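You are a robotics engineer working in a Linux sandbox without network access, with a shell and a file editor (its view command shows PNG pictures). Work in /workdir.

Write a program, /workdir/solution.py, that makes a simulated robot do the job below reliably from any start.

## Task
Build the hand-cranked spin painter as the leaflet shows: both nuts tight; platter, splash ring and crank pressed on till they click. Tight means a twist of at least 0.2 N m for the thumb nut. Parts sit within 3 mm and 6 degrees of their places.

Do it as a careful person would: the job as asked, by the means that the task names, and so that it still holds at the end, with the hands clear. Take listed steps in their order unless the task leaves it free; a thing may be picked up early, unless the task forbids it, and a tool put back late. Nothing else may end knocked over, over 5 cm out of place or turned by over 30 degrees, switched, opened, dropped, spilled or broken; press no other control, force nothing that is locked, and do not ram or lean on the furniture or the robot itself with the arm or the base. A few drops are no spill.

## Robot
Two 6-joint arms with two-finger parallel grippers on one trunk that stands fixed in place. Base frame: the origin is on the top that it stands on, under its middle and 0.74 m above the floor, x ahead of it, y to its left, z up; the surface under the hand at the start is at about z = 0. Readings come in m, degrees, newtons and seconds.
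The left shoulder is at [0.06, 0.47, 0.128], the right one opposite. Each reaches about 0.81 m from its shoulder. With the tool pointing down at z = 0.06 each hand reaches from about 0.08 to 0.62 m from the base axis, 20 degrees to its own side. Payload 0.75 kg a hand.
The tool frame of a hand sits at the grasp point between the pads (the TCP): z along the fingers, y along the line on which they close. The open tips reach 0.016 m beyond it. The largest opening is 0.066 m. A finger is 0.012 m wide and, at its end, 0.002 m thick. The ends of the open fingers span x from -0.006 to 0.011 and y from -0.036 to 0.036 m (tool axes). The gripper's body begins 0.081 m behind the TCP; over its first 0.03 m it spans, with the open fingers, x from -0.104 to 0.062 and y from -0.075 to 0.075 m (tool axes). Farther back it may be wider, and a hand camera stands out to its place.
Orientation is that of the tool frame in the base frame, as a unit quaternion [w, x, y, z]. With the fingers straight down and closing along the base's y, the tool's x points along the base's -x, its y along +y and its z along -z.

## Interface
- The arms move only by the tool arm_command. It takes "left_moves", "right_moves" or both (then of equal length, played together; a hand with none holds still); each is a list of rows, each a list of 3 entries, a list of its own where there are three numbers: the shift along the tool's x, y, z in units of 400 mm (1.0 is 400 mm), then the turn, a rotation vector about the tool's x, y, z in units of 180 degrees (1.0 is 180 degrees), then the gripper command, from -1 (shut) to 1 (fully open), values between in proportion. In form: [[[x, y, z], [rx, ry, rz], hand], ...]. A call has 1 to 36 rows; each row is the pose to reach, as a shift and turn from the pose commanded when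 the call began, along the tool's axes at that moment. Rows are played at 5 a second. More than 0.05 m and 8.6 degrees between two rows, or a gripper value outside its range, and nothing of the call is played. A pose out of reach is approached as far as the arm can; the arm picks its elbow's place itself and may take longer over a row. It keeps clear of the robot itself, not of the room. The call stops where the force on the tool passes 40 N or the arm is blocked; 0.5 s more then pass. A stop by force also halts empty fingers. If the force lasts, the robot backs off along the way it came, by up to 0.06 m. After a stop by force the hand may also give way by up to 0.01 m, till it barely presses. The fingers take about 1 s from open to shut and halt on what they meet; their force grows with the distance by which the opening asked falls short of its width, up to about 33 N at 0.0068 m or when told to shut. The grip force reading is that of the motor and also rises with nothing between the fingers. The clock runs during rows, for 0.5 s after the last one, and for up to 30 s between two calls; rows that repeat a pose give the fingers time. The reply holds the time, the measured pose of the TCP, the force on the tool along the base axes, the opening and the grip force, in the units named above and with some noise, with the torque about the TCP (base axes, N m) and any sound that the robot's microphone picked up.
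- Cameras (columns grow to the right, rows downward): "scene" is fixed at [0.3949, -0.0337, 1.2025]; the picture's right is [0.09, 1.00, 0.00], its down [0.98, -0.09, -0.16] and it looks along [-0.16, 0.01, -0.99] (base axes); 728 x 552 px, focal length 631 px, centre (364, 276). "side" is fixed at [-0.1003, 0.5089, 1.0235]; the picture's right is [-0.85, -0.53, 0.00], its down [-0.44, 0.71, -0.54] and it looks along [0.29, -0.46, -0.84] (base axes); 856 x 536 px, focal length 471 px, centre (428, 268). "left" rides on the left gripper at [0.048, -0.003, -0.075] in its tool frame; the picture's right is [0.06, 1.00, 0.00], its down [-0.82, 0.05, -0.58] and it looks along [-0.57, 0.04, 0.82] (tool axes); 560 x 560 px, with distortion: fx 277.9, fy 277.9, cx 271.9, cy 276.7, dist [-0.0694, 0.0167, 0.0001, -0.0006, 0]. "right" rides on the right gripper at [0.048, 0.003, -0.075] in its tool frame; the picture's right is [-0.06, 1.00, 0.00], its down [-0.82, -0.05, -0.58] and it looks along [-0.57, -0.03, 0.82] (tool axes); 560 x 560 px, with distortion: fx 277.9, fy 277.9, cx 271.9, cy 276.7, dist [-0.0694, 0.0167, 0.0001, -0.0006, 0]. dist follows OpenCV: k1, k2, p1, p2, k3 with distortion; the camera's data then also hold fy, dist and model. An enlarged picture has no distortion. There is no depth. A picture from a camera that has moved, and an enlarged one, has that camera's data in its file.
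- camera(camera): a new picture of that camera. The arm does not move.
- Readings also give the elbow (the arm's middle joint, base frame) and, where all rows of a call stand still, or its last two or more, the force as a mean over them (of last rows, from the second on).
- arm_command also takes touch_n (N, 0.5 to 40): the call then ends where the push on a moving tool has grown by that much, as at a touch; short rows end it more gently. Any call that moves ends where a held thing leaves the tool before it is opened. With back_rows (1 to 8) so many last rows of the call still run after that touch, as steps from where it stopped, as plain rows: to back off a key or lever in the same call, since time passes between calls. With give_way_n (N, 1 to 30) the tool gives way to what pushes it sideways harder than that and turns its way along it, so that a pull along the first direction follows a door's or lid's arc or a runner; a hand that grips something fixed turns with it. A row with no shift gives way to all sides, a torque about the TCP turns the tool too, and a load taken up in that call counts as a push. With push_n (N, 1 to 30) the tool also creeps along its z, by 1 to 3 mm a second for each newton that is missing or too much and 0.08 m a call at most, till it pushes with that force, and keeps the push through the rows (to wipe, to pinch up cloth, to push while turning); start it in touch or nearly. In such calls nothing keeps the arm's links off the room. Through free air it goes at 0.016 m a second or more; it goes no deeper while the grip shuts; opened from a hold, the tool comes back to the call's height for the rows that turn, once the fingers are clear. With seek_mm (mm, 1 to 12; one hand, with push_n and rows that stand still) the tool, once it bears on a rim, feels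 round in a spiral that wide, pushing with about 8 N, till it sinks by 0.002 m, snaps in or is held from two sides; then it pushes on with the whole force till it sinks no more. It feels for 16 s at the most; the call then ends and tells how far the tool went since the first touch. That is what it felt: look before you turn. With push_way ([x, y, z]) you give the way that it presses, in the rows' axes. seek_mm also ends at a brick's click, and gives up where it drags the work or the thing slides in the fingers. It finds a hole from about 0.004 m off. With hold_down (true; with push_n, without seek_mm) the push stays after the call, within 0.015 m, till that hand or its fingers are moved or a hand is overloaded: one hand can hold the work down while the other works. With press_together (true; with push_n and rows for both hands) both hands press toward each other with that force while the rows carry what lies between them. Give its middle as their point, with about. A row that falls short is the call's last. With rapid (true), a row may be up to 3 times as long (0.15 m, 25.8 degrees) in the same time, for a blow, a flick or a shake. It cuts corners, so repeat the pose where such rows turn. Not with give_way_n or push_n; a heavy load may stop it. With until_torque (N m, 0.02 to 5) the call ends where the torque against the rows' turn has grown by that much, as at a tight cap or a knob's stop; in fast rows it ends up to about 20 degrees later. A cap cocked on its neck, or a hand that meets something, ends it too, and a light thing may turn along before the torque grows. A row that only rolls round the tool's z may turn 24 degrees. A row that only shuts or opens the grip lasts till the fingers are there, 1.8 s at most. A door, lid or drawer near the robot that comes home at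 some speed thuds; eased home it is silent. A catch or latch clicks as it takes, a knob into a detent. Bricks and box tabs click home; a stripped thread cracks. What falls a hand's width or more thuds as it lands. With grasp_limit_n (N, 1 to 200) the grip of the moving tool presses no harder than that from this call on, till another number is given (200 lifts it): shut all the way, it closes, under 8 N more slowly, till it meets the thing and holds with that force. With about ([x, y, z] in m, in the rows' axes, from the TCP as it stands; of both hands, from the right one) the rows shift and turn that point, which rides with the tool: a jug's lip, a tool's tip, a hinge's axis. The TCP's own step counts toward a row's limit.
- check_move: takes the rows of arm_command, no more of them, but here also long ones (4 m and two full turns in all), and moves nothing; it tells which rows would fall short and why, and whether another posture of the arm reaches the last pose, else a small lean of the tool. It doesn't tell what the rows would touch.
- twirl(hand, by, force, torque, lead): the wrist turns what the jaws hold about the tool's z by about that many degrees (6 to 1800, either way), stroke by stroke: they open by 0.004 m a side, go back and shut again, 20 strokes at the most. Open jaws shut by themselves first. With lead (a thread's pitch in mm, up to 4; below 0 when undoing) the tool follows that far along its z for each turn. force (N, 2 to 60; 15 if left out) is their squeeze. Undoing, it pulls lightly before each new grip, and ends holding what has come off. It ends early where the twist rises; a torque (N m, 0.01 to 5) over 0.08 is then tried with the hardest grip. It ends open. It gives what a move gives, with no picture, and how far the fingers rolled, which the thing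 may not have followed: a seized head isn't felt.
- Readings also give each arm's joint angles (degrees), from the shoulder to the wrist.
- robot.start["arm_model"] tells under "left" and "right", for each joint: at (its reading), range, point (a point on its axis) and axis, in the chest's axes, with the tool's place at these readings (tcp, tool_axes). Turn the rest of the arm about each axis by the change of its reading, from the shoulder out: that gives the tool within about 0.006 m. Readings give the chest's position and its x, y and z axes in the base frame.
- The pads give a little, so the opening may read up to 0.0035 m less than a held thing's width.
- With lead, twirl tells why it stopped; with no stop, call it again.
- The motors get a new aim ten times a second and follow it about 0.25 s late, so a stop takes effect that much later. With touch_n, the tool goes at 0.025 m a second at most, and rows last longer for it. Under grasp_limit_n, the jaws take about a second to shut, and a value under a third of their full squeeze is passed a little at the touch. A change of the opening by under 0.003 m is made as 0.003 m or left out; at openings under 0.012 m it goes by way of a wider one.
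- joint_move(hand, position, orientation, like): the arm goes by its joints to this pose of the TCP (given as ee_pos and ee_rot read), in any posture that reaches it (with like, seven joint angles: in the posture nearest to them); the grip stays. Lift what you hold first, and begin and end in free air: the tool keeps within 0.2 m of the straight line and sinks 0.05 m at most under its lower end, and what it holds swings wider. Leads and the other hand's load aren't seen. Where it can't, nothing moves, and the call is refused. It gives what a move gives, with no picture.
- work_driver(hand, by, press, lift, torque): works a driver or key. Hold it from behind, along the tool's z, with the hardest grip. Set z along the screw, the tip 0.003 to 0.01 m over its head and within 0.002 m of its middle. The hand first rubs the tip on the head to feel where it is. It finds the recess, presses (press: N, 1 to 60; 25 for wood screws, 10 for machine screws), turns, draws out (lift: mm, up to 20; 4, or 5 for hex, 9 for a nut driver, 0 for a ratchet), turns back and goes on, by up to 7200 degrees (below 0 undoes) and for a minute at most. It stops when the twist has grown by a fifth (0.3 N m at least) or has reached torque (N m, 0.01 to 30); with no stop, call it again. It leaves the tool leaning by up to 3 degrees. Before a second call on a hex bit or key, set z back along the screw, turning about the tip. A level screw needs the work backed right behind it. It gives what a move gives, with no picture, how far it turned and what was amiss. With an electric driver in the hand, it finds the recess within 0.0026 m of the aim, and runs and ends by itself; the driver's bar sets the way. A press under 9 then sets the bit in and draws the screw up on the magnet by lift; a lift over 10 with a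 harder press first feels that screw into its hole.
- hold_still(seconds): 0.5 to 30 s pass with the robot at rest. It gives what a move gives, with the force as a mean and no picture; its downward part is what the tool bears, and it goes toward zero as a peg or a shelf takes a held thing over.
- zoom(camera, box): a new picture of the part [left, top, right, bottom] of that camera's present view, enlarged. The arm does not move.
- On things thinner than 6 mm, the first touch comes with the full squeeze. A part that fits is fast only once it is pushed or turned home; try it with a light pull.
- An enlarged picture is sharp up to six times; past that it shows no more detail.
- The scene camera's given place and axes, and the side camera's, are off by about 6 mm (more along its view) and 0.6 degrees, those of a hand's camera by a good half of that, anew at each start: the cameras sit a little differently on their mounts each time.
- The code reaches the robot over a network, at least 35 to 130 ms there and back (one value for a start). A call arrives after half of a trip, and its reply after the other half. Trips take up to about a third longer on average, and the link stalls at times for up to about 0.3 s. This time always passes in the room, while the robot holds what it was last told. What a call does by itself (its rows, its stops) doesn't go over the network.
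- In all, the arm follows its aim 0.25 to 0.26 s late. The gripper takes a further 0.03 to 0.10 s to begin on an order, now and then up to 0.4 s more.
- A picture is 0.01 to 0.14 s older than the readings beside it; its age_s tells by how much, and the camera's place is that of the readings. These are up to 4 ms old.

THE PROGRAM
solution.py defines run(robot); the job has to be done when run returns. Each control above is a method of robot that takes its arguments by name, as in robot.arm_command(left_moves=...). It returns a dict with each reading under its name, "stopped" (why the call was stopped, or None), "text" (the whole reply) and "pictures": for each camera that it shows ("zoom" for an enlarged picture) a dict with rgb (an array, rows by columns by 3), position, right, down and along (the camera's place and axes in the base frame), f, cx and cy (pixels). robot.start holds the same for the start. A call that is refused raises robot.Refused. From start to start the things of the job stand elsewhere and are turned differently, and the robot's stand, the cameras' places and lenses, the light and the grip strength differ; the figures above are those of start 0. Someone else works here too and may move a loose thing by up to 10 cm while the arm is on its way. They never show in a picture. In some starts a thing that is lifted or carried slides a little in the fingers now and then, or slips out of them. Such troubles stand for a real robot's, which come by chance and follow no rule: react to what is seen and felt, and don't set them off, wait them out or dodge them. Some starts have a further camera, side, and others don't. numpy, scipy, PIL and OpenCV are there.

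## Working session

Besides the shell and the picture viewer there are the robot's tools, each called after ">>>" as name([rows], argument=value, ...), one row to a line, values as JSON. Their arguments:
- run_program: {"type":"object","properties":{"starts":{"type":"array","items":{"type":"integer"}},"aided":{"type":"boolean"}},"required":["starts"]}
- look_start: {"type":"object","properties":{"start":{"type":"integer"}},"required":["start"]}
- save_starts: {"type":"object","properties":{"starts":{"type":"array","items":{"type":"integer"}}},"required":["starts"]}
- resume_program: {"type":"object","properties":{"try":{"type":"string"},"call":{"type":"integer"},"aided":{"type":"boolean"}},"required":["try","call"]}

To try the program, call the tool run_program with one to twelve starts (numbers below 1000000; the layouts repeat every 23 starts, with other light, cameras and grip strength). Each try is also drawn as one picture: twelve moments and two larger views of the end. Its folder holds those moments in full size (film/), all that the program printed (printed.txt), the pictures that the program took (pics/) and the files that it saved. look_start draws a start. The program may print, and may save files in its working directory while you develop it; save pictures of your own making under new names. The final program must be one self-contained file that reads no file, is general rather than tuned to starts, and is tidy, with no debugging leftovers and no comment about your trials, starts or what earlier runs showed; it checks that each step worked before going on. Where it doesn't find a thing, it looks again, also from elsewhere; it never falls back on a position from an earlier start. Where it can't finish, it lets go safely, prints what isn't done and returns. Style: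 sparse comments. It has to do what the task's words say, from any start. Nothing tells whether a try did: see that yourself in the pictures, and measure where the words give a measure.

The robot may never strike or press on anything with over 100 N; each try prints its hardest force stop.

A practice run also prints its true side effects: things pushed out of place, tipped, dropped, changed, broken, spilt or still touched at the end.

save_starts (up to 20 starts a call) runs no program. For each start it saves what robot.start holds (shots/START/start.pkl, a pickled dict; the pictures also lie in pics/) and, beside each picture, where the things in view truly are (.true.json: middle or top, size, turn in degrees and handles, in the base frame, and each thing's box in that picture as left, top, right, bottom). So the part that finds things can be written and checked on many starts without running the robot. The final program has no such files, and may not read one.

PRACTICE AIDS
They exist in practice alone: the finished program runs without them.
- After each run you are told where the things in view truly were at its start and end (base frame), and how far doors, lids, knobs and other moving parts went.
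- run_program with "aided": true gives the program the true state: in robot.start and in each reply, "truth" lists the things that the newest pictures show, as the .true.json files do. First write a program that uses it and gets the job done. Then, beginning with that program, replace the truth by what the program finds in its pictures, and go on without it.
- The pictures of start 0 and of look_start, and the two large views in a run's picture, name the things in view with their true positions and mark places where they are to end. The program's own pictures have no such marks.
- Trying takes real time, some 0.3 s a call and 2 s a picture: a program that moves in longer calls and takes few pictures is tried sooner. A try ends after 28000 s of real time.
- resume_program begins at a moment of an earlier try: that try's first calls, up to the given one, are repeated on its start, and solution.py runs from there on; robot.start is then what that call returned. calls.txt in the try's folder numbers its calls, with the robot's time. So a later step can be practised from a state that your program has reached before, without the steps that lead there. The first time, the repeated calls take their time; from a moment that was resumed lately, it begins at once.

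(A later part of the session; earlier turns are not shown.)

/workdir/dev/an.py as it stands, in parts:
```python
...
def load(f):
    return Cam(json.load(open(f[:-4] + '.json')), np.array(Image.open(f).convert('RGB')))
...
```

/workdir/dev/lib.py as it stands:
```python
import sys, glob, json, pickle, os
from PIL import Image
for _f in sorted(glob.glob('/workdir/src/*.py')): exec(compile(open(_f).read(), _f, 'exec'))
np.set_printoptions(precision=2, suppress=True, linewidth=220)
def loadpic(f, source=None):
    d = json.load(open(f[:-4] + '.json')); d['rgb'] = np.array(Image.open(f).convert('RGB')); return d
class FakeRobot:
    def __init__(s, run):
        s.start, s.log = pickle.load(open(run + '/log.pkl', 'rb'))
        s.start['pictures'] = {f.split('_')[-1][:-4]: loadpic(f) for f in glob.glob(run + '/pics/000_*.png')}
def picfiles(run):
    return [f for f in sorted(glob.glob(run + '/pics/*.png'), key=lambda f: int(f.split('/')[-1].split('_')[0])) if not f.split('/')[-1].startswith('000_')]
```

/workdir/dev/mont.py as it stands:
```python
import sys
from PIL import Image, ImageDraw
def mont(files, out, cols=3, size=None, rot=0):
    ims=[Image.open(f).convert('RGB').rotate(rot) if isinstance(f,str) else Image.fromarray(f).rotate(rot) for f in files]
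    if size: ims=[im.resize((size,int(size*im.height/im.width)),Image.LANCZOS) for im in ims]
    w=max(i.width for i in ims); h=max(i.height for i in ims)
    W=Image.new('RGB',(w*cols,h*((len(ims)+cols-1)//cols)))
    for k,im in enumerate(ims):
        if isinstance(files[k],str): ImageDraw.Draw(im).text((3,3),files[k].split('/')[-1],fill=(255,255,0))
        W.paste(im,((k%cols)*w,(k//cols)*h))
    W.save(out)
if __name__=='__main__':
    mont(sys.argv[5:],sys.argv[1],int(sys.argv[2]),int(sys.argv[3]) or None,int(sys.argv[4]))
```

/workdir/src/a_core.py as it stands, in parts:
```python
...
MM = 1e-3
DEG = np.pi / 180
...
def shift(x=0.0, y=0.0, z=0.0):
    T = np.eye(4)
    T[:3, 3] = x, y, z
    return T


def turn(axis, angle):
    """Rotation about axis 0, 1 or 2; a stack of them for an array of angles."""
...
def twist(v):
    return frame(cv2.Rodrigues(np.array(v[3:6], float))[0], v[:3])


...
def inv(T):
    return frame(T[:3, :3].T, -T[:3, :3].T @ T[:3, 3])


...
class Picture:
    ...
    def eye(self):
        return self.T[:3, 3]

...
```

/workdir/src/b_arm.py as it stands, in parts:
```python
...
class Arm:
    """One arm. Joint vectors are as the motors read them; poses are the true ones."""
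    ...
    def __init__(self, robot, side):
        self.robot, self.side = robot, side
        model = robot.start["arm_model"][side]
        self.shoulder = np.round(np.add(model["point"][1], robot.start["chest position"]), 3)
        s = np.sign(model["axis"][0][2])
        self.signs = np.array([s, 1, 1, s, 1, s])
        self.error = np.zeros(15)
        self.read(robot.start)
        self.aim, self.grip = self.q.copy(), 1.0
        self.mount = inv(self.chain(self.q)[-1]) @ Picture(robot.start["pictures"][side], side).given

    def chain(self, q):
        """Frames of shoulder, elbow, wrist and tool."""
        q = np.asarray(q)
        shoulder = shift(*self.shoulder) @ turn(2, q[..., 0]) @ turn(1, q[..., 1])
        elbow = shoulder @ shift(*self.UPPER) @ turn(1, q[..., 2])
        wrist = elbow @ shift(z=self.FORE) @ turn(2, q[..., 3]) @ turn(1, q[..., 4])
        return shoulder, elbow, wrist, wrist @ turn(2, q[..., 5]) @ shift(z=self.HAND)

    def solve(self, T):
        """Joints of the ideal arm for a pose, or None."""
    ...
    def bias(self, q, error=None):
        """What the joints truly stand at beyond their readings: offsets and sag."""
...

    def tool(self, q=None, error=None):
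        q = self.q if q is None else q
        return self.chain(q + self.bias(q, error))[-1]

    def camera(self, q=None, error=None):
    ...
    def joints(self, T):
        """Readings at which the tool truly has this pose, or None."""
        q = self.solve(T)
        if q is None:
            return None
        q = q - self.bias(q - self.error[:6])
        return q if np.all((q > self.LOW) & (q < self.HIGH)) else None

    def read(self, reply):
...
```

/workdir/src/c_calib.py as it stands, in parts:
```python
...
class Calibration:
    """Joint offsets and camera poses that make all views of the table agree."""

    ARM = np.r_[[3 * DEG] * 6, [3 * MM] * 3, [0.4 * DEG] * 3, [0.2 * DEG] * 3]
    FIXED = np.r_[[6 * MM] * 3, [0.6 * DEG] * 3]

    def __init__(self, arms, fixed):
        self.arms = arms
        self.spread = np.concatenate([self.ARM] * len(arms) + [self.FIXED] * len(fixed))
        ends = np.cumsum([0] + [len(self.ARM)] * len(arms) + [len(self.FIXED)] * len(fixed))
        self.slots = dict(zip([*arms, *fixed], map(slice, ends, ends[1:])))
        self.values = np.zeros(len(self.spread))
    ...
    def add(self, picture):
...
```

```bash
cd /workdir/dev; cat > t4.py <<'EOF'
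from lib import *
from scipy.optimize import least_squares
run=sys.argv[1]
rb = FakeRobot(run); arm = Arm(rb,'right')
views, links, Q, mount = pickle.load(open(run+'/cal.pkl','rb'))
Qd={n:(q,c,p) for n,q,c,p in Q}
print(len(views),len(links),sum(len(l[2]) for l in links))
links=[(i,j,a[::3],b[::3]) for i,j,a,b in links]
I=np.concatenate([[i]*len(a) for i,j,a,b in links]);Jx=np.concatenate([[j]*len(a) for i,j,a,b in links])
A=np.concatenate([a for i,j,a,b in links]);B=np.concatenate([b for i,j,a,b in links])
hand=np.array([v[0]=='right' for v in views])
q=np.array([v[2] for v in views if v[0]=='right']); idx=np.where(hand)[0]
qc=np.array([Qd[n][1] for n in idx]); qp=np.array([Qd[n][2] for n in idx]); qr=np.array([Qd[n][0] for n in idx])
G=np.array([v[1] for v in views])
def lens(R,m,l):
    R=R.copy(); r2=(R[:,:2]**2).sum(1,keepdims=True)
    R[:,:2]=np.where(m[:,None],R[:,:2]*(1+l[0]+l[3]*r2)+l[1:3],R[:,:2]); return R
def gaps(P,l):
    def pl(k,R):
        d=np.einsum('nij,nj->ni',P[k,:3,:3],lens(R,hand[k],l)); return P[k,:2,3]-d[:,:2]*(P[k,2,3]/d[:,2])[:,None]
    return (pl(I,A)-pl(Jx,B)).ravel()
def tw(v):
    return twist(v)
# gravity torque (unit masses at fore, wrist, hand)
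def torques(q):
    def U(q):
        s,e,w,t=arm.chain(q); com=(t@np.array([0.01,0,-0.11,1]))[...,2]
        return 0.8*(s[...,2,3]+e[...,2,3])/2+0.9*(e[...,2,3]+w[...,2,3])/2+0.9*com
    return np.stack([(U(q+d)-U(q))/1e-5 for d in 1e-5*np.eye(6)],-1)*-9.81
tau=torques(q); print('tau',tau.mean(0),tau.std(0))
blocks={'off':(6,3*DEG),'mt':(3,4*MM),'mr':(3,.5*DEG),'sp':(3,6*MM),'sr':(3,.6*DEG),'sag':(6,.3*DEG),'dir':(6,.3*DEG),'sgn':(6,.3*DEG),'gain':(6,.02),'lens':(4,.01),'sin':(12,.5*DEG),'base':(2,.5*DEG),'bz':(1,3*MM),'link':(4,2*MM),'lag':(6,.3),'axes':(10,.3*DEG)}
def model(p):
    g=lambda k:p.get(k,np.zeros(blocks[k][0]))
    qq=q+g('off')+g('sag')*tau+g('dir')*np.sign(qc-qp)+g('sgn')*np.sign(tau)+g('gain')*(q-q.mean(0))+g('sin')[:6]*np.sin(q)+g('sin')[6:]*np.cos(q)+g('lag')*(qr-qc)
    L=g('link'); a=g('axes')
    s=shift(*arm.shoulder)@shift(z=g('bz')[0])@twist([0,0,0,*g('base'),0])@turn(2,qq[:,0])@turn(0,a[0])@turn(1,qq[:,1])
    e=s@shift(arm.UPPER[0],L[0],arm.UPPER[2]+L[1])@turn(0,a[1])@turn(2,a[2])@turn(1,qq[:,2])
    w=e@shift(z=.3+L[2])@turn(0,a[3])@turn(2,qq[:,3])@turn(0,a[4])@turn(1,qq[:,4])
    t=w@turn(0,a[5])@turn(2,qq[:,5])@shift(z=.1997+L[3])
    P=G@twist(np.r_[g('sp'),g('sr')]); P[idx]=t@twist(np.r_[g('mt'),g('mr')])@mount
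    return P,g('lens')
def fit(names,x0=None):
    sp=np.concatenate([[blocks[k][1]]*blocks[k][0] for k in names]); e=np.cumsum([0]+[blocks[k][0] for k in names])
    un=lambda x:{k:(x*sp)[a:b] for k,a,b in zip(names,e,e[1:])}
    x=np.zeros(len(sp))
    if x0 is not None: x[:len(x0)]=x0
    f=lambda x:gaps(*model(un(x)))/(.5*MM)
    for sc in ((30,10,4,1,1,1) if x0 is None else (1,1,.5,.5)):
        r=f(x);J=np.array([f(x+d)-r for d in 1e-4*np.eye(len(x))])/1e-4;w=J/(1+(r/sc)**2)
        x-=np.linalg.solve(w@J.T+np.eye(len(x)),w@r+x)
    return x,un(x),np.median(np.abs(f(x)))*.5
base=['off','mt','mr','sp','sr']
x0,p,m=fit(base); print('base',round(m,3),p['off']/DEG,p['mt']/MM,p['mr']/DEG)
for ex in (['sag'],['dir'],['sgn'],['gain'],['lens'],['sin'],['base','bz'],['link'],['lag'],['axes'],['sag','sgn'],['sag','dir'],['sag','gain'],['sag','lens'],['sag','sgn','dir','lens','gain']):
    x,p,m=fit(base+ex,x0); print(ex,round(m,3),*[p[k]/(DEG if k in('sag','dir','sgn','sin','base','axes') else MM if k in('link','bz') else .01) for k in ex])
EOF
time python t4.py ../runs/007_start1; python t4.py ../runs/007_start4
```

```text
64 1255 31197
tau [ 0.    6.09  3.78  0.04 -0.08  0.  ] [0.   1.54 0.21 0.17 0.17 0.02]
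base 0.256 [ 0.24 -0.01 -0.23 -1.6  -0.12 -3.89] [1.96 0.18 4.43] [ 0.35  0.16 -0.11]
['sag'] 0.219 [ 0.   -0.03  0.01  0.29  0.24 -1.05]
['dir'] 0.248 [ 0.01 -0.03 -0.01 -0.   -0.   -0.  ]
['sgn'] 0.243 [ 0.   -0.   -0.    0.02  0.01 -0.01]
['gain'] 0.225 [ 0.07 -0.31  0.11 -0.15 -0.08 -0.01]
['lens'] 0.256 [-0.1   0.02 -0.   -0.01]
['sin'] 0.216 [ 0.16 -0.27 -0.03 -0.13 -0.1  -0.02  0.03 -0.31 -0.04  0.14  0.08  0.03]
['base', 'bz'] 0.191 [-0.11  0.53] [-1.25]
['link'] 0.224 [-0.96  3.42  4.11  1.13]
['lag'] 0.247 [-3.3   3.51  0.69 -5.57 -0.9   1.9 ]
['axes'] 0.249 [ 0.19  0.02 -0.06  0.03  0.06  0.05  0.    0.    0.    0.  ]
['sag', 'sgn'] 0.214 [ 0.   -0.03  0.    0.25  0.21 -0.6 ] [ 0.    0.   -0.    0.01  0.01 -0.01]
['sag', 'dir'] 0.217 [ 0.   -0.02 -0.    0.3   0.25 -1.11] [ 0.01 -0.01 -0.   -0.   -0.    0.  ]
['sag', 'gain'] 0.217 [ 0.   -0.05  0.04  0.32  0.28 -0.98] [ 0.11  0.43  0.18  0.07  0.16 -0.  ]
['sag', 'lens'] 0.218 [ 0.   -0.03  0.01  0.32  0.26 -1.04] [ 0.01 -0.01  0.13 -0.06]
['sag', 'sgn', 'dir', 'lens', 'gain'] 0.21 [ 0.   -0.05  0.02  0.24  0.24 -0.62] [ 0.    0.   -0.    0.01  0.01 -0.01] [ 0.01 -0.01 -0.   -0.   -0.    0.  ] [-0.05 -0.01  0.08 -0.05] [ 0.08  0.36  0.1  -0.04  0.06  0.  ]
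64 1225 28952
tau [ 0.    6.13  3.77  0.05 -0.08  0.  ] [0.   1.55 0.21 0.17 0.17 0.02]
base 0.201 [ 0.31 -0.43  0.61  0.16  0.19  2.99] [ 4.22 -0.82 -9.8 ] [ 0.32 -0.33  0.08]
['sag'] 0.196 [ 0.   -0.02  0.    0.01 -0.   -0.39]
['dir'] 0.197 [ 0.   -0.01 -0.01 -0.   -0.    0.  ]
['sgn'] 0.2 [ 0.   -0.    0.01  0.    0.   -0.  ]
['gain'] 0.195 [ 0.16 -0.11 -0.06 -0.02 -0.03 -0.  ]
['lens'] 0.2 [ 0.03 -0.04 -0.05  0.02]
['sin'] 0.192 [ 0.11 -0.1  -0.05 -0.02  0.08 -0.01 -0.05 -0.08  0.04  0.11  0.03  0.01]
['base', 'bz'] 0.18 [-0.14  0.3 ] [0.19]
['link'] 0.195 [-0.42 -1.07 -0.31 -2.03]
['lag'] 0.197 [-0.86  0.81  0.73 -2.56  2.06 -0.59]
['axes'] 0.198 [-0.02 -0.04  0.07 -0.02 -0.02 -0.    0.    0.    0.    0.  ]
['sag', 'sgn'] 0.195 [ 0.   -0.02  0.    0.01 -0.03 -0.43] [ 0.   -0.    0.01 -0.    0.    0.  ]
['sag', 'dir'] 0.194 [ 0.   -0.02 -0.01  0.01 -0.01 -0.46] [ 0.   -0.01 -0.01  0.   -0.    0.01]
['sag', 'gain'] 0.189 [ 0.   -0.04 -0.01  0.29  0.18 -0.55] [ 0.19  0.32 -0.04  0.27  0.09  0.01]
['sag', 'lens'] 0.195 [ 0.   -0.02  0.    0.01  0.   -0.51] [ 0.08 -0.05 -0.02  0.01]
['sag', 'sgn', 'dir', 'lens', 'gain'] 0.185 [ 0.   -0.05 -0.01  0.24  0.1  -0.67] [ 0.   -0.    0.01 -0.    0.    0.  ] [ 0.   -0.01 -0.01  0.   -0.01  0.01] [ 0.01 -0.01 -0.05 -0.02] [ 0.17  0.39 -0.08  0.22  0.04 -0.  ]
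real	0m6.516s
user	0m12.125s
sys	0m0.150s
```

```bash
cd /workdir/dev; sed -i "s/^for ex in (.*/for ex in (['base'],['base','bz'],['base','bz','sag'],['base','bz','dir'],['base','bz','sgn'],['base','bz','gain'],['base','bz','link'],['base','bz','axes'],['base','bz','sin'],['base','bz','lens'],['base','bz','sag','link'],['base','bz','sag','sgn','dir','lens','gain','link','axes']):/" t4.py; cat >> t4.py <<'EOF'
P0,l=model(p); n=len(P0)
from scipy.sparse import lil_matrix
x=np.zeros(6*n); sp=np.tile([MM]*3+[.2*DEG]*3,n)
def g(x):
    x=(x*sp).reshape(-1,6)
    return gaps(np.array([twist(np.r_[v[:3],0,0,0])@P@twist(np.r_[0,0,0,v[3:]]) for v,P in zip(x,P0)]),l)/(.3*MM)
for it in range(2):
    r=g(x);J=np.array([g(x+d)-r for d in 1e-4*np.eye(len(x))])/1e-4;w=J/(1+r**2);x-=np.linalg.solve(w@J.T+np.eye(len(x)),w@r+x)
print('free',np.median(np.abs(g(x)))*.3, (x*sp).reshape(-1,6)[4:].std(0)/np.r_[[MM]*3,[DEG]*3])
EOF
python t4.py ../runs/007_start1; python t4.py ../runs/007_start4
```

```text
64 1255 31197
tau [ 0.    6.09  3.78  0.04 -0.08  0.  ] [0.   1.54 0.21 0.17 0.17 0.02]
base 0.256 [ 0.24 -0.01 -0.23 -1.6  -0.12 -3.89] [1.96 0.18 4.43] [ 0.35  0.16 -0.11]
['base'] 0.2 [-0.2   0.62]
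['base', 'bz'] 0.191 [-0.11  0.53] [-1.25]
['base', 'bz', 'sag'] 0.188 [-0.09  0.51] [-0.98] [ 0.   -0.   -0.02  0.07  0.06 -0.63]
['base', 'bz', 'dir'] 0.189 [-0.07  0.51] [-1.27] [ 0.01 -0.01 -0.   -0.    0.   -0.01]
['base', 'bz', 'sgn'] 0.18 [-0.07  0.51] [-1.15] [ 0.   -0.   -0.    0.01  0.01 -0.01]
['base', 'bz', 'gain'] 0.187 [-0.17  0.56] [-0.85] [-0.08 -0.02  0.09  0.01  0.05 -0.01]
['base', 'bz', 'link'] 0.186 [-0.12  0.55] [-4.36] [ 0.09 -7.53 -7.34  0.22]
['base', 'bz', 'axes'] 0.188 [-0.14  0.54] [-1.14] [ 0.08  0.02 -0.11  0.02  0.03  0.02  0.    0.    0.    0.  ]
['base', 'bz', 'sin'] 0.185 [-0.14  0.54] [-0.86] [ 0.   -0.01 -0.02 -0.02 -0.1  -0.01  0.04 -0.01 -0.04  0.14 -0.02  0.01]
['base', 'bz', 'lens'] 0.19 [-0.11  0.53] [-1.27] [-0.08 -0.02  0.02 -0.01]
['base', 'bz', 'sag', 'link'] 0.183 [-0.11  0.53] [-4.07] [ 0.   -0.01 -0.02  0.07  0.05 -0.64] [ 0.09 -7.47 -7.37  0.27]
['base', 'bz', 'sag', 'sgn', 'dir', 'lens', 'gain', 'link', 'axes'] 0.168 [-0.15  0.58] [-2.78] [ 0.    0.    0.02  0.07  0.09 -0.26] [ 0.   -0.01 -0.    0.01  0.01 -0.01] [ 0.01 -0.01 -0.    0.    0.   -0.  ] [-0.03 -0.02  0.05 -0.  ] [-0.1   0.27  0.32  0.05  0.15  0.  ] [ 0.34 -7.91 -6.73  0.32] [ 0.09  0.   -0.1   0.01  0.02  0.02  0.    0.    0.    0.  ]
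free 0.09697480292247818 [0.16 0.14 0.13 0.03 0.03 0.02]
64 1225 28952
tau [ 0.    6.13  3.77  0.05 -0.08  0.  ] [0.   1.55 0.21 0.17 0.17 0.02]
base 0.201 [ 0.31 -0.43  0.61  0.16  0.19  2.99] [ 4.22 -0.82 -9.8 ] [ 0.32 -0.33  0.08]
['base'] 0.18 [-0.13  0.29]
['base', 'bz'] 0.18 [-0.14  0.3 ] [0.19]
['base', 'bz', 'sag'] 0.18 [-0.13  0.29] [0.31] [ 0.   -0.01 -0.01 -0.02 -0.01 -0.18]
['base', 'bz', 'dir'] 0.178 [-0.14  0.29] [0.19] [ 0.   -0.   -0.    0.   -0.    0.01]
['base', 'bz', 'sgn'] 0.18 [-0.14  0.3 ] [0.24] [ 0.   -0.01  0.01 -0.    0.   -0.  ]
['base', 'bz', 'gain'] 0.177 [-0.06  0.26] [-0.02] [ 0.   -0.08 -0.1   0.01 -0.01  0.  ]
['base', 'bz', 'link'] 0.173 [-0.06  0.32] [-2.2] [ 0.4  -6.27 -5.88 -2.43]
['base', 'bz', 'axes'] 0.178 [-0.1   0.34] [0.25] [-0.06  0.02  0.02  0.02 -0.01 -0.01  0.    0.    0.    0.  ]
['base', 'bz', 'sin'] 0.176 [-0.07  0.27] [0.08] [-0.03 -0.09  0.    0.01  0.05 -0.   -0.01 -0.08  0.05  0.1  -0.   -0.01]
['base', 'bz', 'lens'] 0.179 [-0.14  0.3 ] [0.18] [ 0.09 -0.03  0.    0.03]
['base', 'bz', 'sag', 'link'] 0.172 [-0.06  0.32] [-2.] [ 0.    0.   -0.01  0.04  0.05 -0.23] [ 0.42 -6.3  -5.84 -2.39]
['base', 'bz', 'sag', 'sgn', 'dir', 'lens', 'gain', 'link', 'axes'] 0.164 [-0.04  0.29] [-2.43] [ 0.   -0.01 -0.04  0.16  0.05 -0.52] [ 0.   -0.01  0.01 -0.    0.01  0.  ] [ 0. -0. -0.  0. -0.  0.] [ 0.01 -0.01 -0.03 -0.02] [-0.   -0.02 -0.15  0.18 -0.    0.01] [ 0.66 -5.76 -5.76 -2.41] [ 0.02 -0.02  0.05 -0.01 -0.01 -0.01  0.    0.    0.    0.  ]
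free 0.10719499430769663 [0.17 0.14 0.13 0.03 0.03 0.02]
```

```bash
cd /workdir; ls runs/003_start0/pics/*.png | wc -l; ls runs/003_start0/pics/*.png | xargs -n1 basename | tr '\n' ' '; cat shots/0/pics/000_scene.true.json | head -c 3500
```

```text
24
000_left.png 000_right.png 000_scene.png 000_side.png 007_right.png 008_zoom.png 012_right.png 013_zoom.png 018_right.png 019_zoom.png 024_right.png 025_zoom.png 030_right.png 031_zoom.png 036_right.png 037_zoom.png 041_left.png 042_zoom.png 047_left.png 048_zoom.png 053_left.png 054_zoom.png 059_left.png 060_zoom.png {"time_s": 0.0, "things": [{"name": "spinner base", "centre": [0.251, 0.03, 0.038], "size": [0.33, 0.125, 0.076], "yaw": -91.0, "tilt": 0, "foot_top_z": [0.0, 0.076], "box": [303, 267, 481, 344]}, {"name": "axle collar", "centre": [0.311, -0.302, 0.004], "size": [0.02, 0.02, 0.008], "yaw": -151.0, "tilt": 0, "foot_top_z": [0.0, 0.008], "box": [214, 348, 226, 358]}, {"name": "axle collar", "centre": [0.07, -0.038, 0.004], "size": [0.02, 0.02, 0.008], "yaw": 64.0, "tilt": 0, "foot_top_z": [0.0, 0.008], "box": [343, 212, 353, 223]}, {"name": "axle collar", "centre": [0.166, -0.306, 0.004], "size": [0.02, 0.02, 0.008], "yaw": 166.0, "tilt": 0, "foot_top_z": [0.0, 0.008]}, {"name": "large gear", "centre": [0.402, -0.424, 0.026], "size": [0.104, 0.104, 0.052], "yaw": -46.0, "tilt": 0, "foot_top_z": [0.0, 0.052], "box": [128, 380, 185, 437]}, {"name": "medium gear", "centre": [0.0, -0.155, 0.013], "size": [0.064, 0.064, 0.026], "yaw": 2.0, "tilt": 0, "foot_top_z": [0.0, 0.026], "box": [269, 172, 302, 205]}, {"name": "small gear", "centre": [0.18, -0.247, 0.03], "size": [0.034, 0.034, 0.06], "yaw": 178.0, "tilt": 0, "foot_top_z": [0.0, 0.06]}, {"name": "bridge plate", "centre": [0.36, 0.02, 0.02], "size": [0.326,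 0.048, 0.017], "yaw": -90.0, "tilt": 0, "foot_top_z": [0.012, 0.029], "box": [311, 343, 481, 384]}, {"name": "long spacer", "centre": [0.109, -0.153, 0.018], "size": [0.022, 0.022, 0.035], "yaw": 59.0, "tilt": 0, "foot_top_z": [0.0, 0.035], "box": [283, 233, 297, 248]}, {"name": "washer", "centre": [0.425, -0.066, 0.014], "size": [0.024, 0.024, 0.002], "yaw": -85.0, "tilt": 0, "foot_top_z": [0.013, 0.015], "box": [343, 397, 356, 410]}, {"name": "long spacer", "centre": [0.285, -0.439, 0.018], "size": [0.022, 0.022, 0.035], "yaw": 59.0, "tilt": 0, "foot_top_z": [0.0, 0.035], "box": [135, 339, 154, 352]}, {"name": "washer", "centre": [0.43, -0.118, 0.014], "size": [0.024, 0.024, 0.002], "yaw": -85.0, "tilt": 0, "foot_top_z": [0.013, 0.015], "box": [321, 402, 328, 415]}, {"name": "splash tub", "centre": [0.283, 0.274, 0.028], "size": [0.124, 0.124, 0.056], "yaw": -90.0, "tilt": 0, "foot_top_z": [0.0, 0.056], "box": [488, 275, 562, 335]}, {"name": "small blank canvas", "centre": [0.057, 0.279, 0.009], "size": [0.05, 0.05, 0.018], "yaw": -160.0, "tilt": 0, "foot_top_z": [0.0, 0.018], "box": [491, 179, 527, 214]}, {"name": "thumb nut", "centre": [0.426, -0.181, 0.007], "size": [0.027, 0.027, 0.013], "yaw": 162.0, "tilt": 0, "foot_top_z": [0.0, 0.013], "box": [280, 402, 286, 417]}, {"name": "thumb nut", "centre": [0.438, 0.118, 0.007], "size": [0.027, 0.027, 0.013], "yaw": 62.0, "tilt": 0, "foot_top_z": [0.0, 0.013], "box": [441, 394, 456, 409]}]}
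```

View /workdir/start0/pics/000_scene.png

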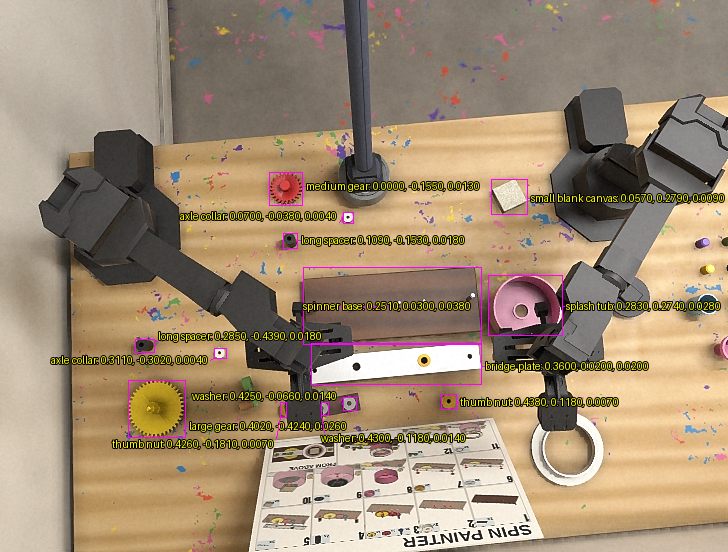

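```bash
cd /workdir; python dev/mont.py v/m1.png 4 420 0 runs/003_start0/pics/0{08,13,19,25,31,37,42,48,54,60}_zoom.png runs/003_start0/pics/0{07,41}_*.png
```

```text
(no output)
```

View /workdir/v/m1.png

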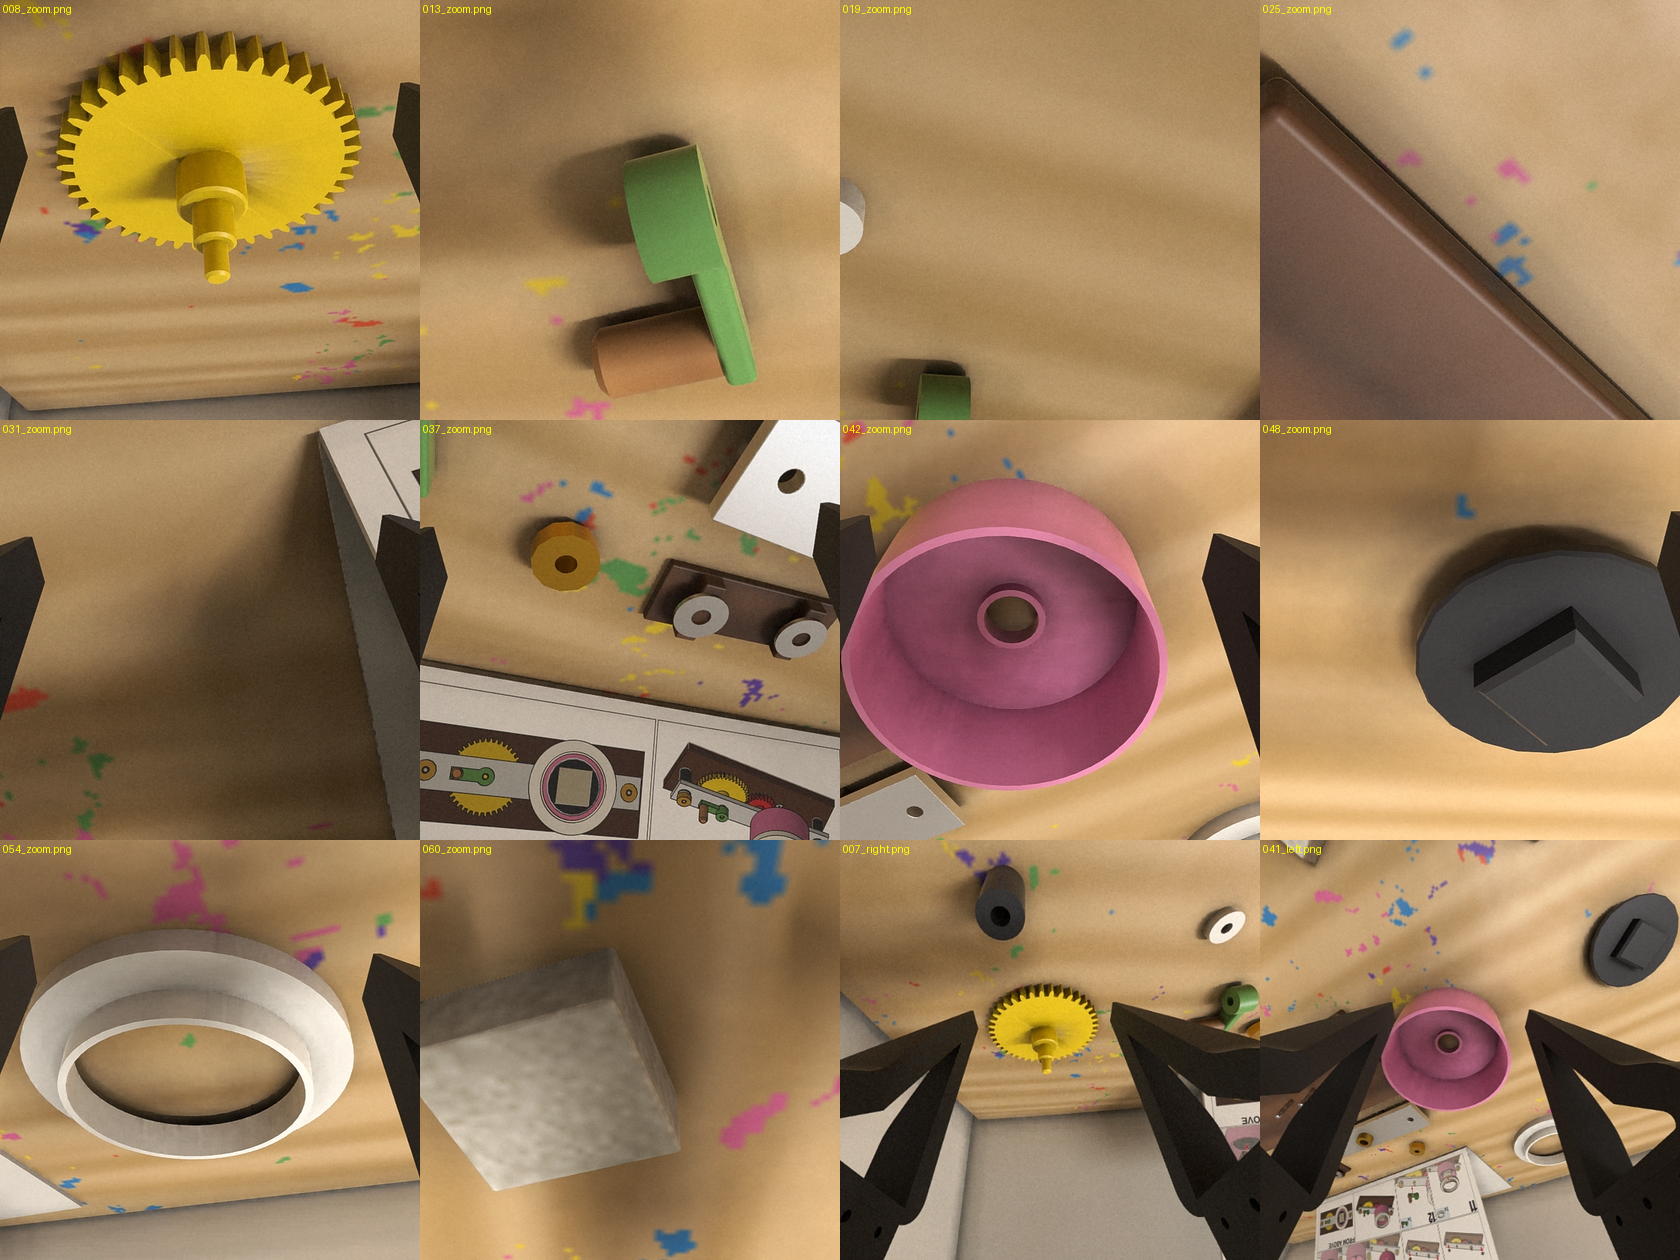

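```bash
cd /workdir; python dev/mont.py v/m2.png 3 640 0 $(for i in 1 2 3 4 5 6 7 8 9; do echo shots/$i/pics/000_scene.png; done)
```

```text
(no output)
```

View /workdir/v/m2.png

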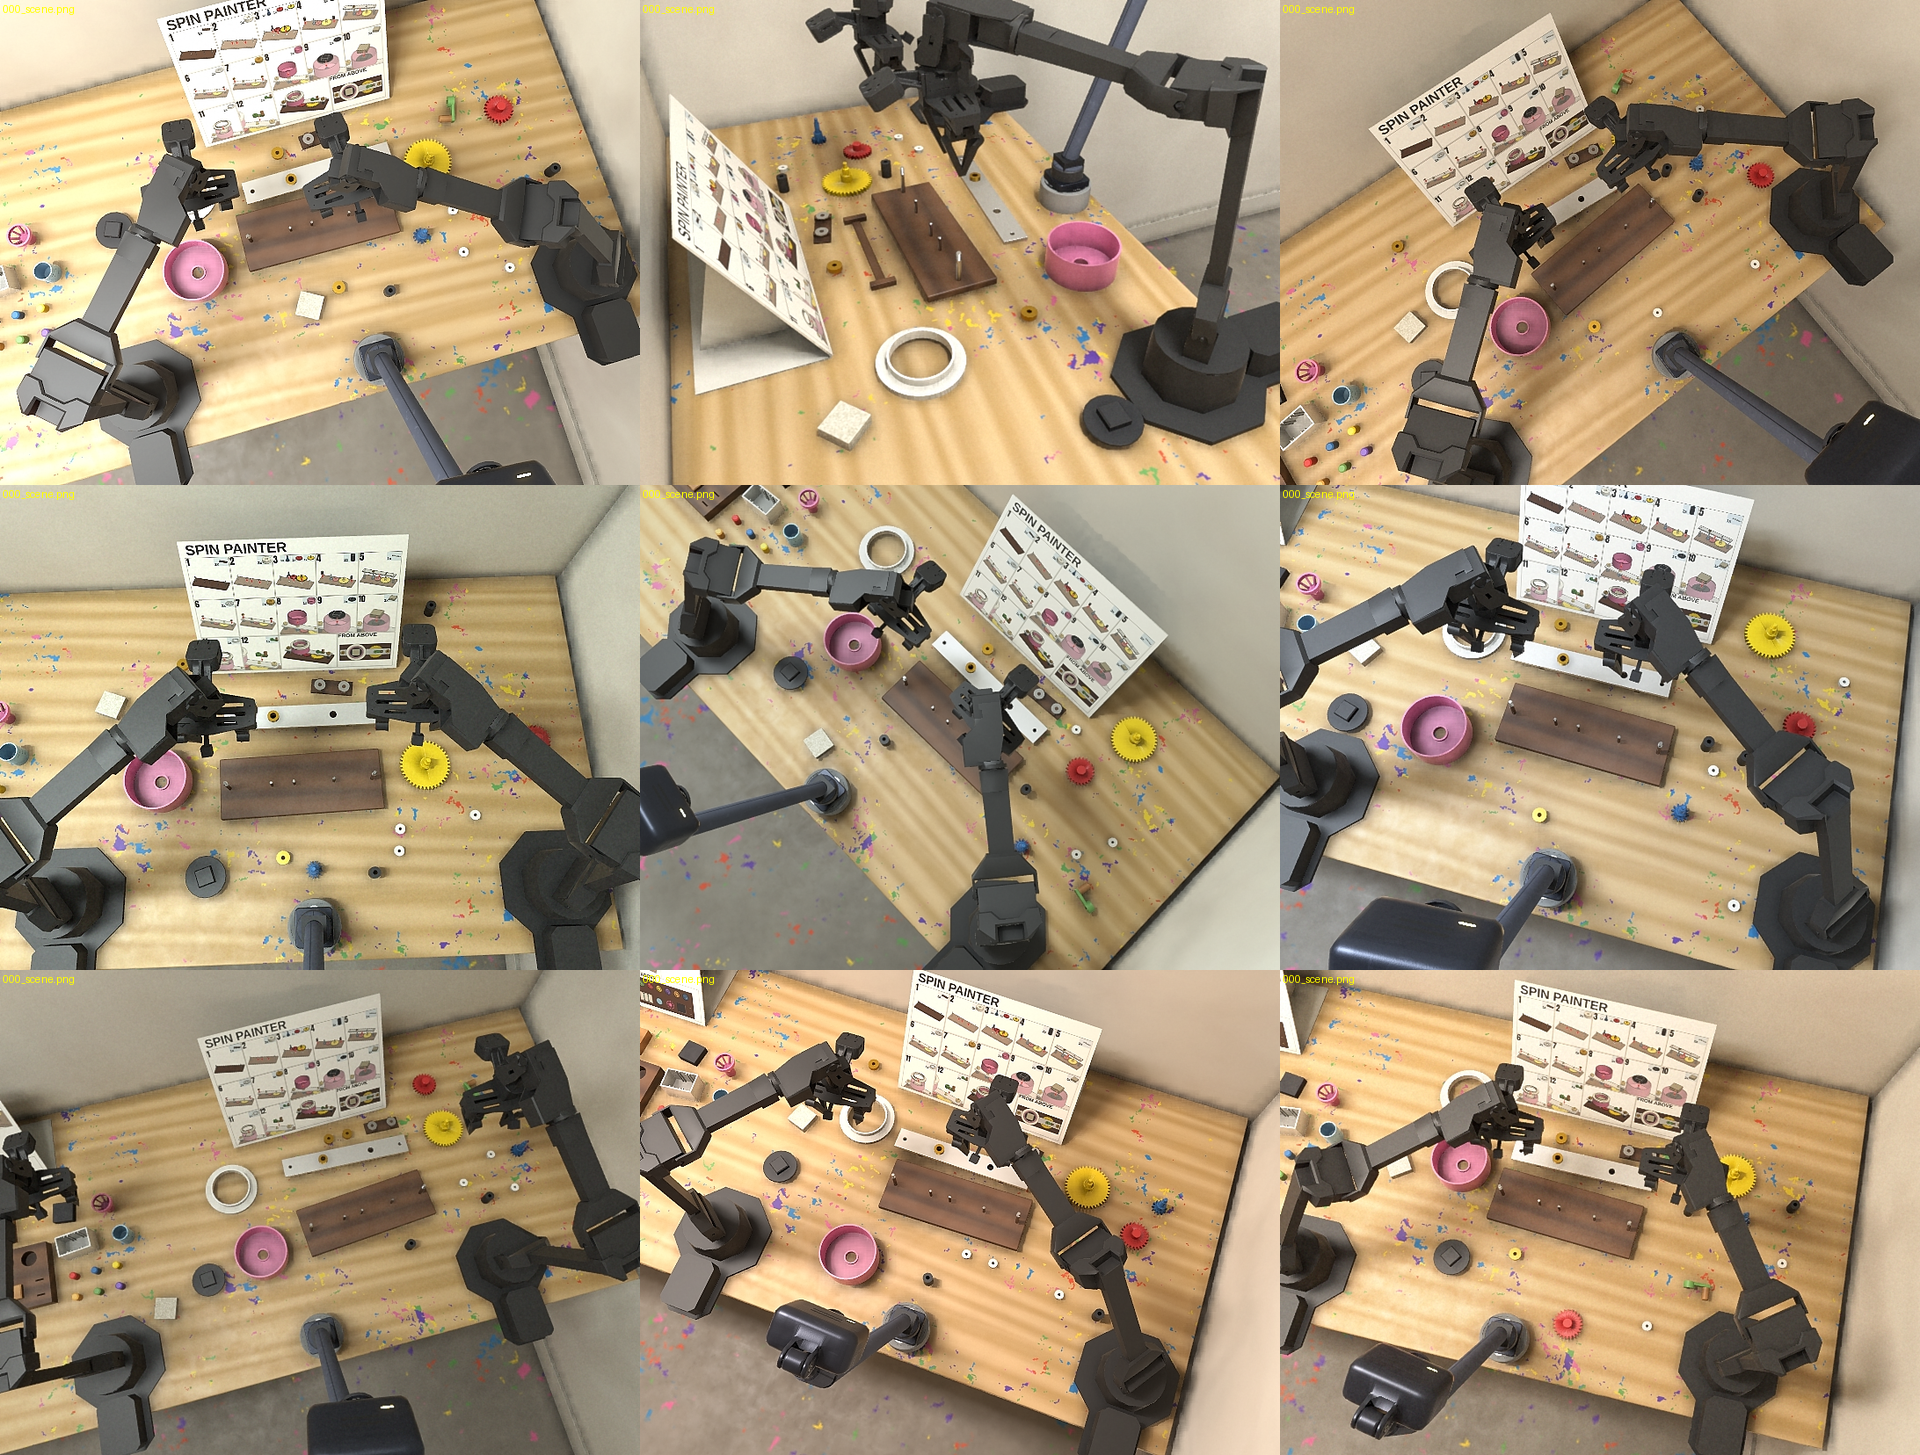

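```bash
cd /workdir; python - <<'EOF'
import re
s=open('src/b_arm.py').read()
s=s.replace("self.error = np.zeros(15)","self.error = np.zeros(18)")
s=s.replace('''    def tool(self, q=None, error=None):
        q = self.q if q is None else q
        return self.chain(q + self.bias(q, error))[-1]
''','''    def stand(self, error=None):
        """How the arm's foot sits differently from its model."""
        e = self.error if error is None else error
        return shift(*self.shoulder) @ twist([0, 0, e[15], e[16], e[17], 0]) @ shift(*-self.shoulder)

    def tool(self, q=None, error=None):
        q = self.q if q is None else q
        return self.stand(error) @ self.chain(q + self.bias(q, error))[-1]
''')
s=s.replace("        q = self.solve(T)\n        if q is None:","        q = self.solve(inv(self.stand()) @ T)\n        if q is None:")
open('src/b_arm.py','w').write(s)
s=open('src/c_calib.py').read()
s=s.replace("[0.2 * DEG] * 3]","[0.1 * DEG] * 3, 2 * MM, [0.5 * DEG] * 2]")
open('src/c_calib.py','w').write(s)
EOF
cd dev; python t3.py ../runs/006_start0 ../runs/006_start2 ../runs/006_start7 2>&1 | grep -v read; cat e1.py; python - <<'EOF'
from lib import *
for s in range(12):
    st=pickle.load(open(f'/workdir/shots/{s}/start.pkl','rb'))
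    print(s,[np.add(st['arm_model'][k]['point'][1],st['chest position']) for k in ('left','right')],st['left_ee_pos'],st['right_ee_pos'],list(st['pictures']), st['pictures']['right']['rgb'].shape, round(st['pictures']['right']['f']), st['pictures']['scene']['rgb'].shape)
EOF
```

```text
start0 given median gap mm 0.159 [ 0.97 -0.85  1.21 -0.34  3.41  2.19  1.36  1.78 -1.44 -0.13 -0.11  0.04  0.31 -0.11  0.08  0.08  0.09 -0.19] [ 0.39 -0.73  0.21  2.54 -0.7  -1.87  0.41  0.13 -0.06 -0.31 -0.25 -0.03  0.16  0.07 -0.03 -0.07 -0.23  0.01]
  free: 0.113
start2 given median gap mm 0.154 [ 1.1  -0.38  0.36 -2.33 -0.49  1.69  0.01 -0.86  1.78  0.04 -0.1   0.03 -0.04  0.02 -0.04  0.06  0.22  0.08] [ 1.1  -0.15  0.39 -2.38 -2.18 -2.84  0.52 -0.84  7.83 -0.05 -0.26 -0.05  0.03 -0.03  0.08  0.02 -0.12  0.01]
  free: 0.126
start7 given median gap mm 0.180 [-0.18 -1.07 -0.12 -0.27  0.57 -3.68 -0.01  1.11  1.59  0.13 -0.05 -0.07  0.19  0.01 -0.04 -0.07  0.35  0.4 ] [-1.28 -1.4   0.38  3.3   1.24 -0.81  1.11 -1.17 -1.95 -0.38 -0.3  -0.01  0.25 -0.06 -0.09 -0.03 -0.25  0.52]
  free: 0.107
def run(robot):
    t0 = time.time()
    R = Arm(robot, 'right'); L = Arm(robot, 'left')
    R.show('start')
    r = R.go(R.cp + [0, 0, 0.0]); R.show('still'); print(r['text'])
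    r = R.jmove([0.33, -0.2, 0.2], DOWN); R.show('jm'); print(r['text'], time.time() - t0)
    for tgt, yaw, pitch, dist, z in [((0.402, -0.424, 0.026), 0, 20, 0.19, 100), ((0.375, -0.26, 0.01), 0, 0, 0.16, 70), ((0.18, -0.247, 0.03), 60, 20, 0.18, 70), ((0.0, -0.155, 0.013), 90, 10, 0.16, 80), ((0.43, -0.12, 0.014), 20, 0, 0.16, 110), ((0.25, -0.1, 0.04), 60, 15, 0.2, 100)]:
        Rm = Rz(yaw) @ Ry(-pitch) @ DOWN
        p = view_pose(tgt, Rm, dist)
        R.go([R.cp[0], R.cp[1], 0.2])
        R.go([p[0], p[1], 0.2], Rm)
        R.go(p); R.show('view')
        R.pic(); R.zoom([272 - z, 277 - z, 272 + z, 277 + z])
        print(time.time() - t0)
    for tgt, yaw, pitch, dist, z in [((0.283, 0.274, 0.028), -30, 0, 0.22, 110), ((0.27, 0.45, 0.01), 0, 10, 0.18, 90), ((0.53, 0.33, 0.01), -20, 20, 0.2, 110), ((0.057, 0.279, 0.009), -90, 10, 0.16, 80)]:
        Rm = Rz(yaw) @ Ry(-pitch) @ DOWN
        p = view_pose(tgt, Rm, dist)
        L.go([L.cp[0], L.cp[1], 0.2])
        L.go([p[0], p[1], 0.2], Rm)
        L.go(p); L.show('view')
        L.pic(); L.zoom([272 - z, 277 - z, 272 + z, 277 + z])
        print(time.time() - t0)
    dump()
0 [array([0.06, 0.47, 0.13]), array([ 0.06, -0.47,  0.13])] [0.3531, 0.2229, 0.2239] [0.3307, -0.1197, 0.2231] ['scene', 'right', 'left', 'side'] (560, 560, 3) 278 (552, 728, 3)
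1 [array([0.06, 0.47, 0.13]), array([ 0.06, -0.47,  0.13])] [0.3409, 0.242, 0.2242] [0.2871, -0.0135, 0.222] ['scene', 'right', 'left', 'side'] (560, 560, 3) 278 (552, 728, 3)
2 [array([0.06, 0.47, 0.13]), array([ 0.06, -0.47,  0.13])] [0.3077, 0.1735, 0.2572] [0.3349, -0.1077, 0.2533] ['scene', 'right', 'left', 'side'] (560, 560, 3) 278 (552, 728, 3)
3 [array([0.06, 0.47, 0.13]), array([ 0.06, -0.47,  0.13])] [0.328, 0.1299, 0.223] [0.3291, -0.1242, 0.2232] ['scene', 'right', 'left', 'side'] (560, 560, 3) 278 (552, 728, 3)
4 [array([0.06, 0.47, 0.13]), array([ 0.06, -0.47,  0.13])] [0.3215, 0.1479, 0.2468] [0.3135, -0.1638, 0.2778] ['scene', 'right', 'left', 'side'] (560, 560, 3) 278 (552, 728, 3)
5 [array([0.06, 0.47, 0.13]), array([ 0.06, -0.47,  0.13])] [0.3384, 0.0978, 0.2232] [0.3069, -0.1737, 0.2546] ['scene', 'right', 'left', 'side'] (560, 560, 3) 278 (552, 728, 3)
6 [array([0.06, 0.47, 0.13]), array([ 0.06, -0.47,  0.13])] [0.3144, 0.1613, 0.2543] [0.3434, -0.0735, 0.2224] ['scene', 'right', 'left', 'side'] (560, 560, 3) 278 (552, 728, 3)
7 [array([0.06, 0.47, 0.13]), array([ 0.06, -0.47,  0.13])] [0.3943, 0.469, 0.2021] [0.2971, -0.4059, 0.3252] ['scene', 'right', 'left', 'side'] (560, 560, 3) 278 (552, 728, 3)
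8 [array([0.06, 0.47, 0.13]), array([ 0.06, -0.47,  0.13])] [0.3337, 0.2522, 0.2244] [0.348, -0.0497, 0.2214] ['scene', 'right', 'left', 'side'] (560, 560, 3) 278 (552, 728, 3)
9 [array([0.06, 0.47, 0.13]), array([ 0.06, -0.47,  0.13])] [0.3468, 0.0637, 0.2221] [0.3176, -0.2725, 0.2741] ['scene', 'right', 'left', 'side'] (560, 560, 3) 278 (552, 728, 3)
10 [array([0.06, 0.47, 0.13]), array([ 0.06, -0.47,  0.13])] [0.3332, 0.1159, 0.2225] [0.3158, -0.1575, 0.2474] ['scene', 'right', 'left', 'side'] (560, 560, 3) 278 (552, 728, 3)
11 [array([0.06, 0.47, 0.13]), array([ 0.06, -0.47,  0.13])] [0.3222, 0.1444, 0.2468] [0.3213, -0.1466, 0.2773] ['scene', 'right', 'left', 'side'] (560, 560, 3) 278 (552, 728, 3)
```

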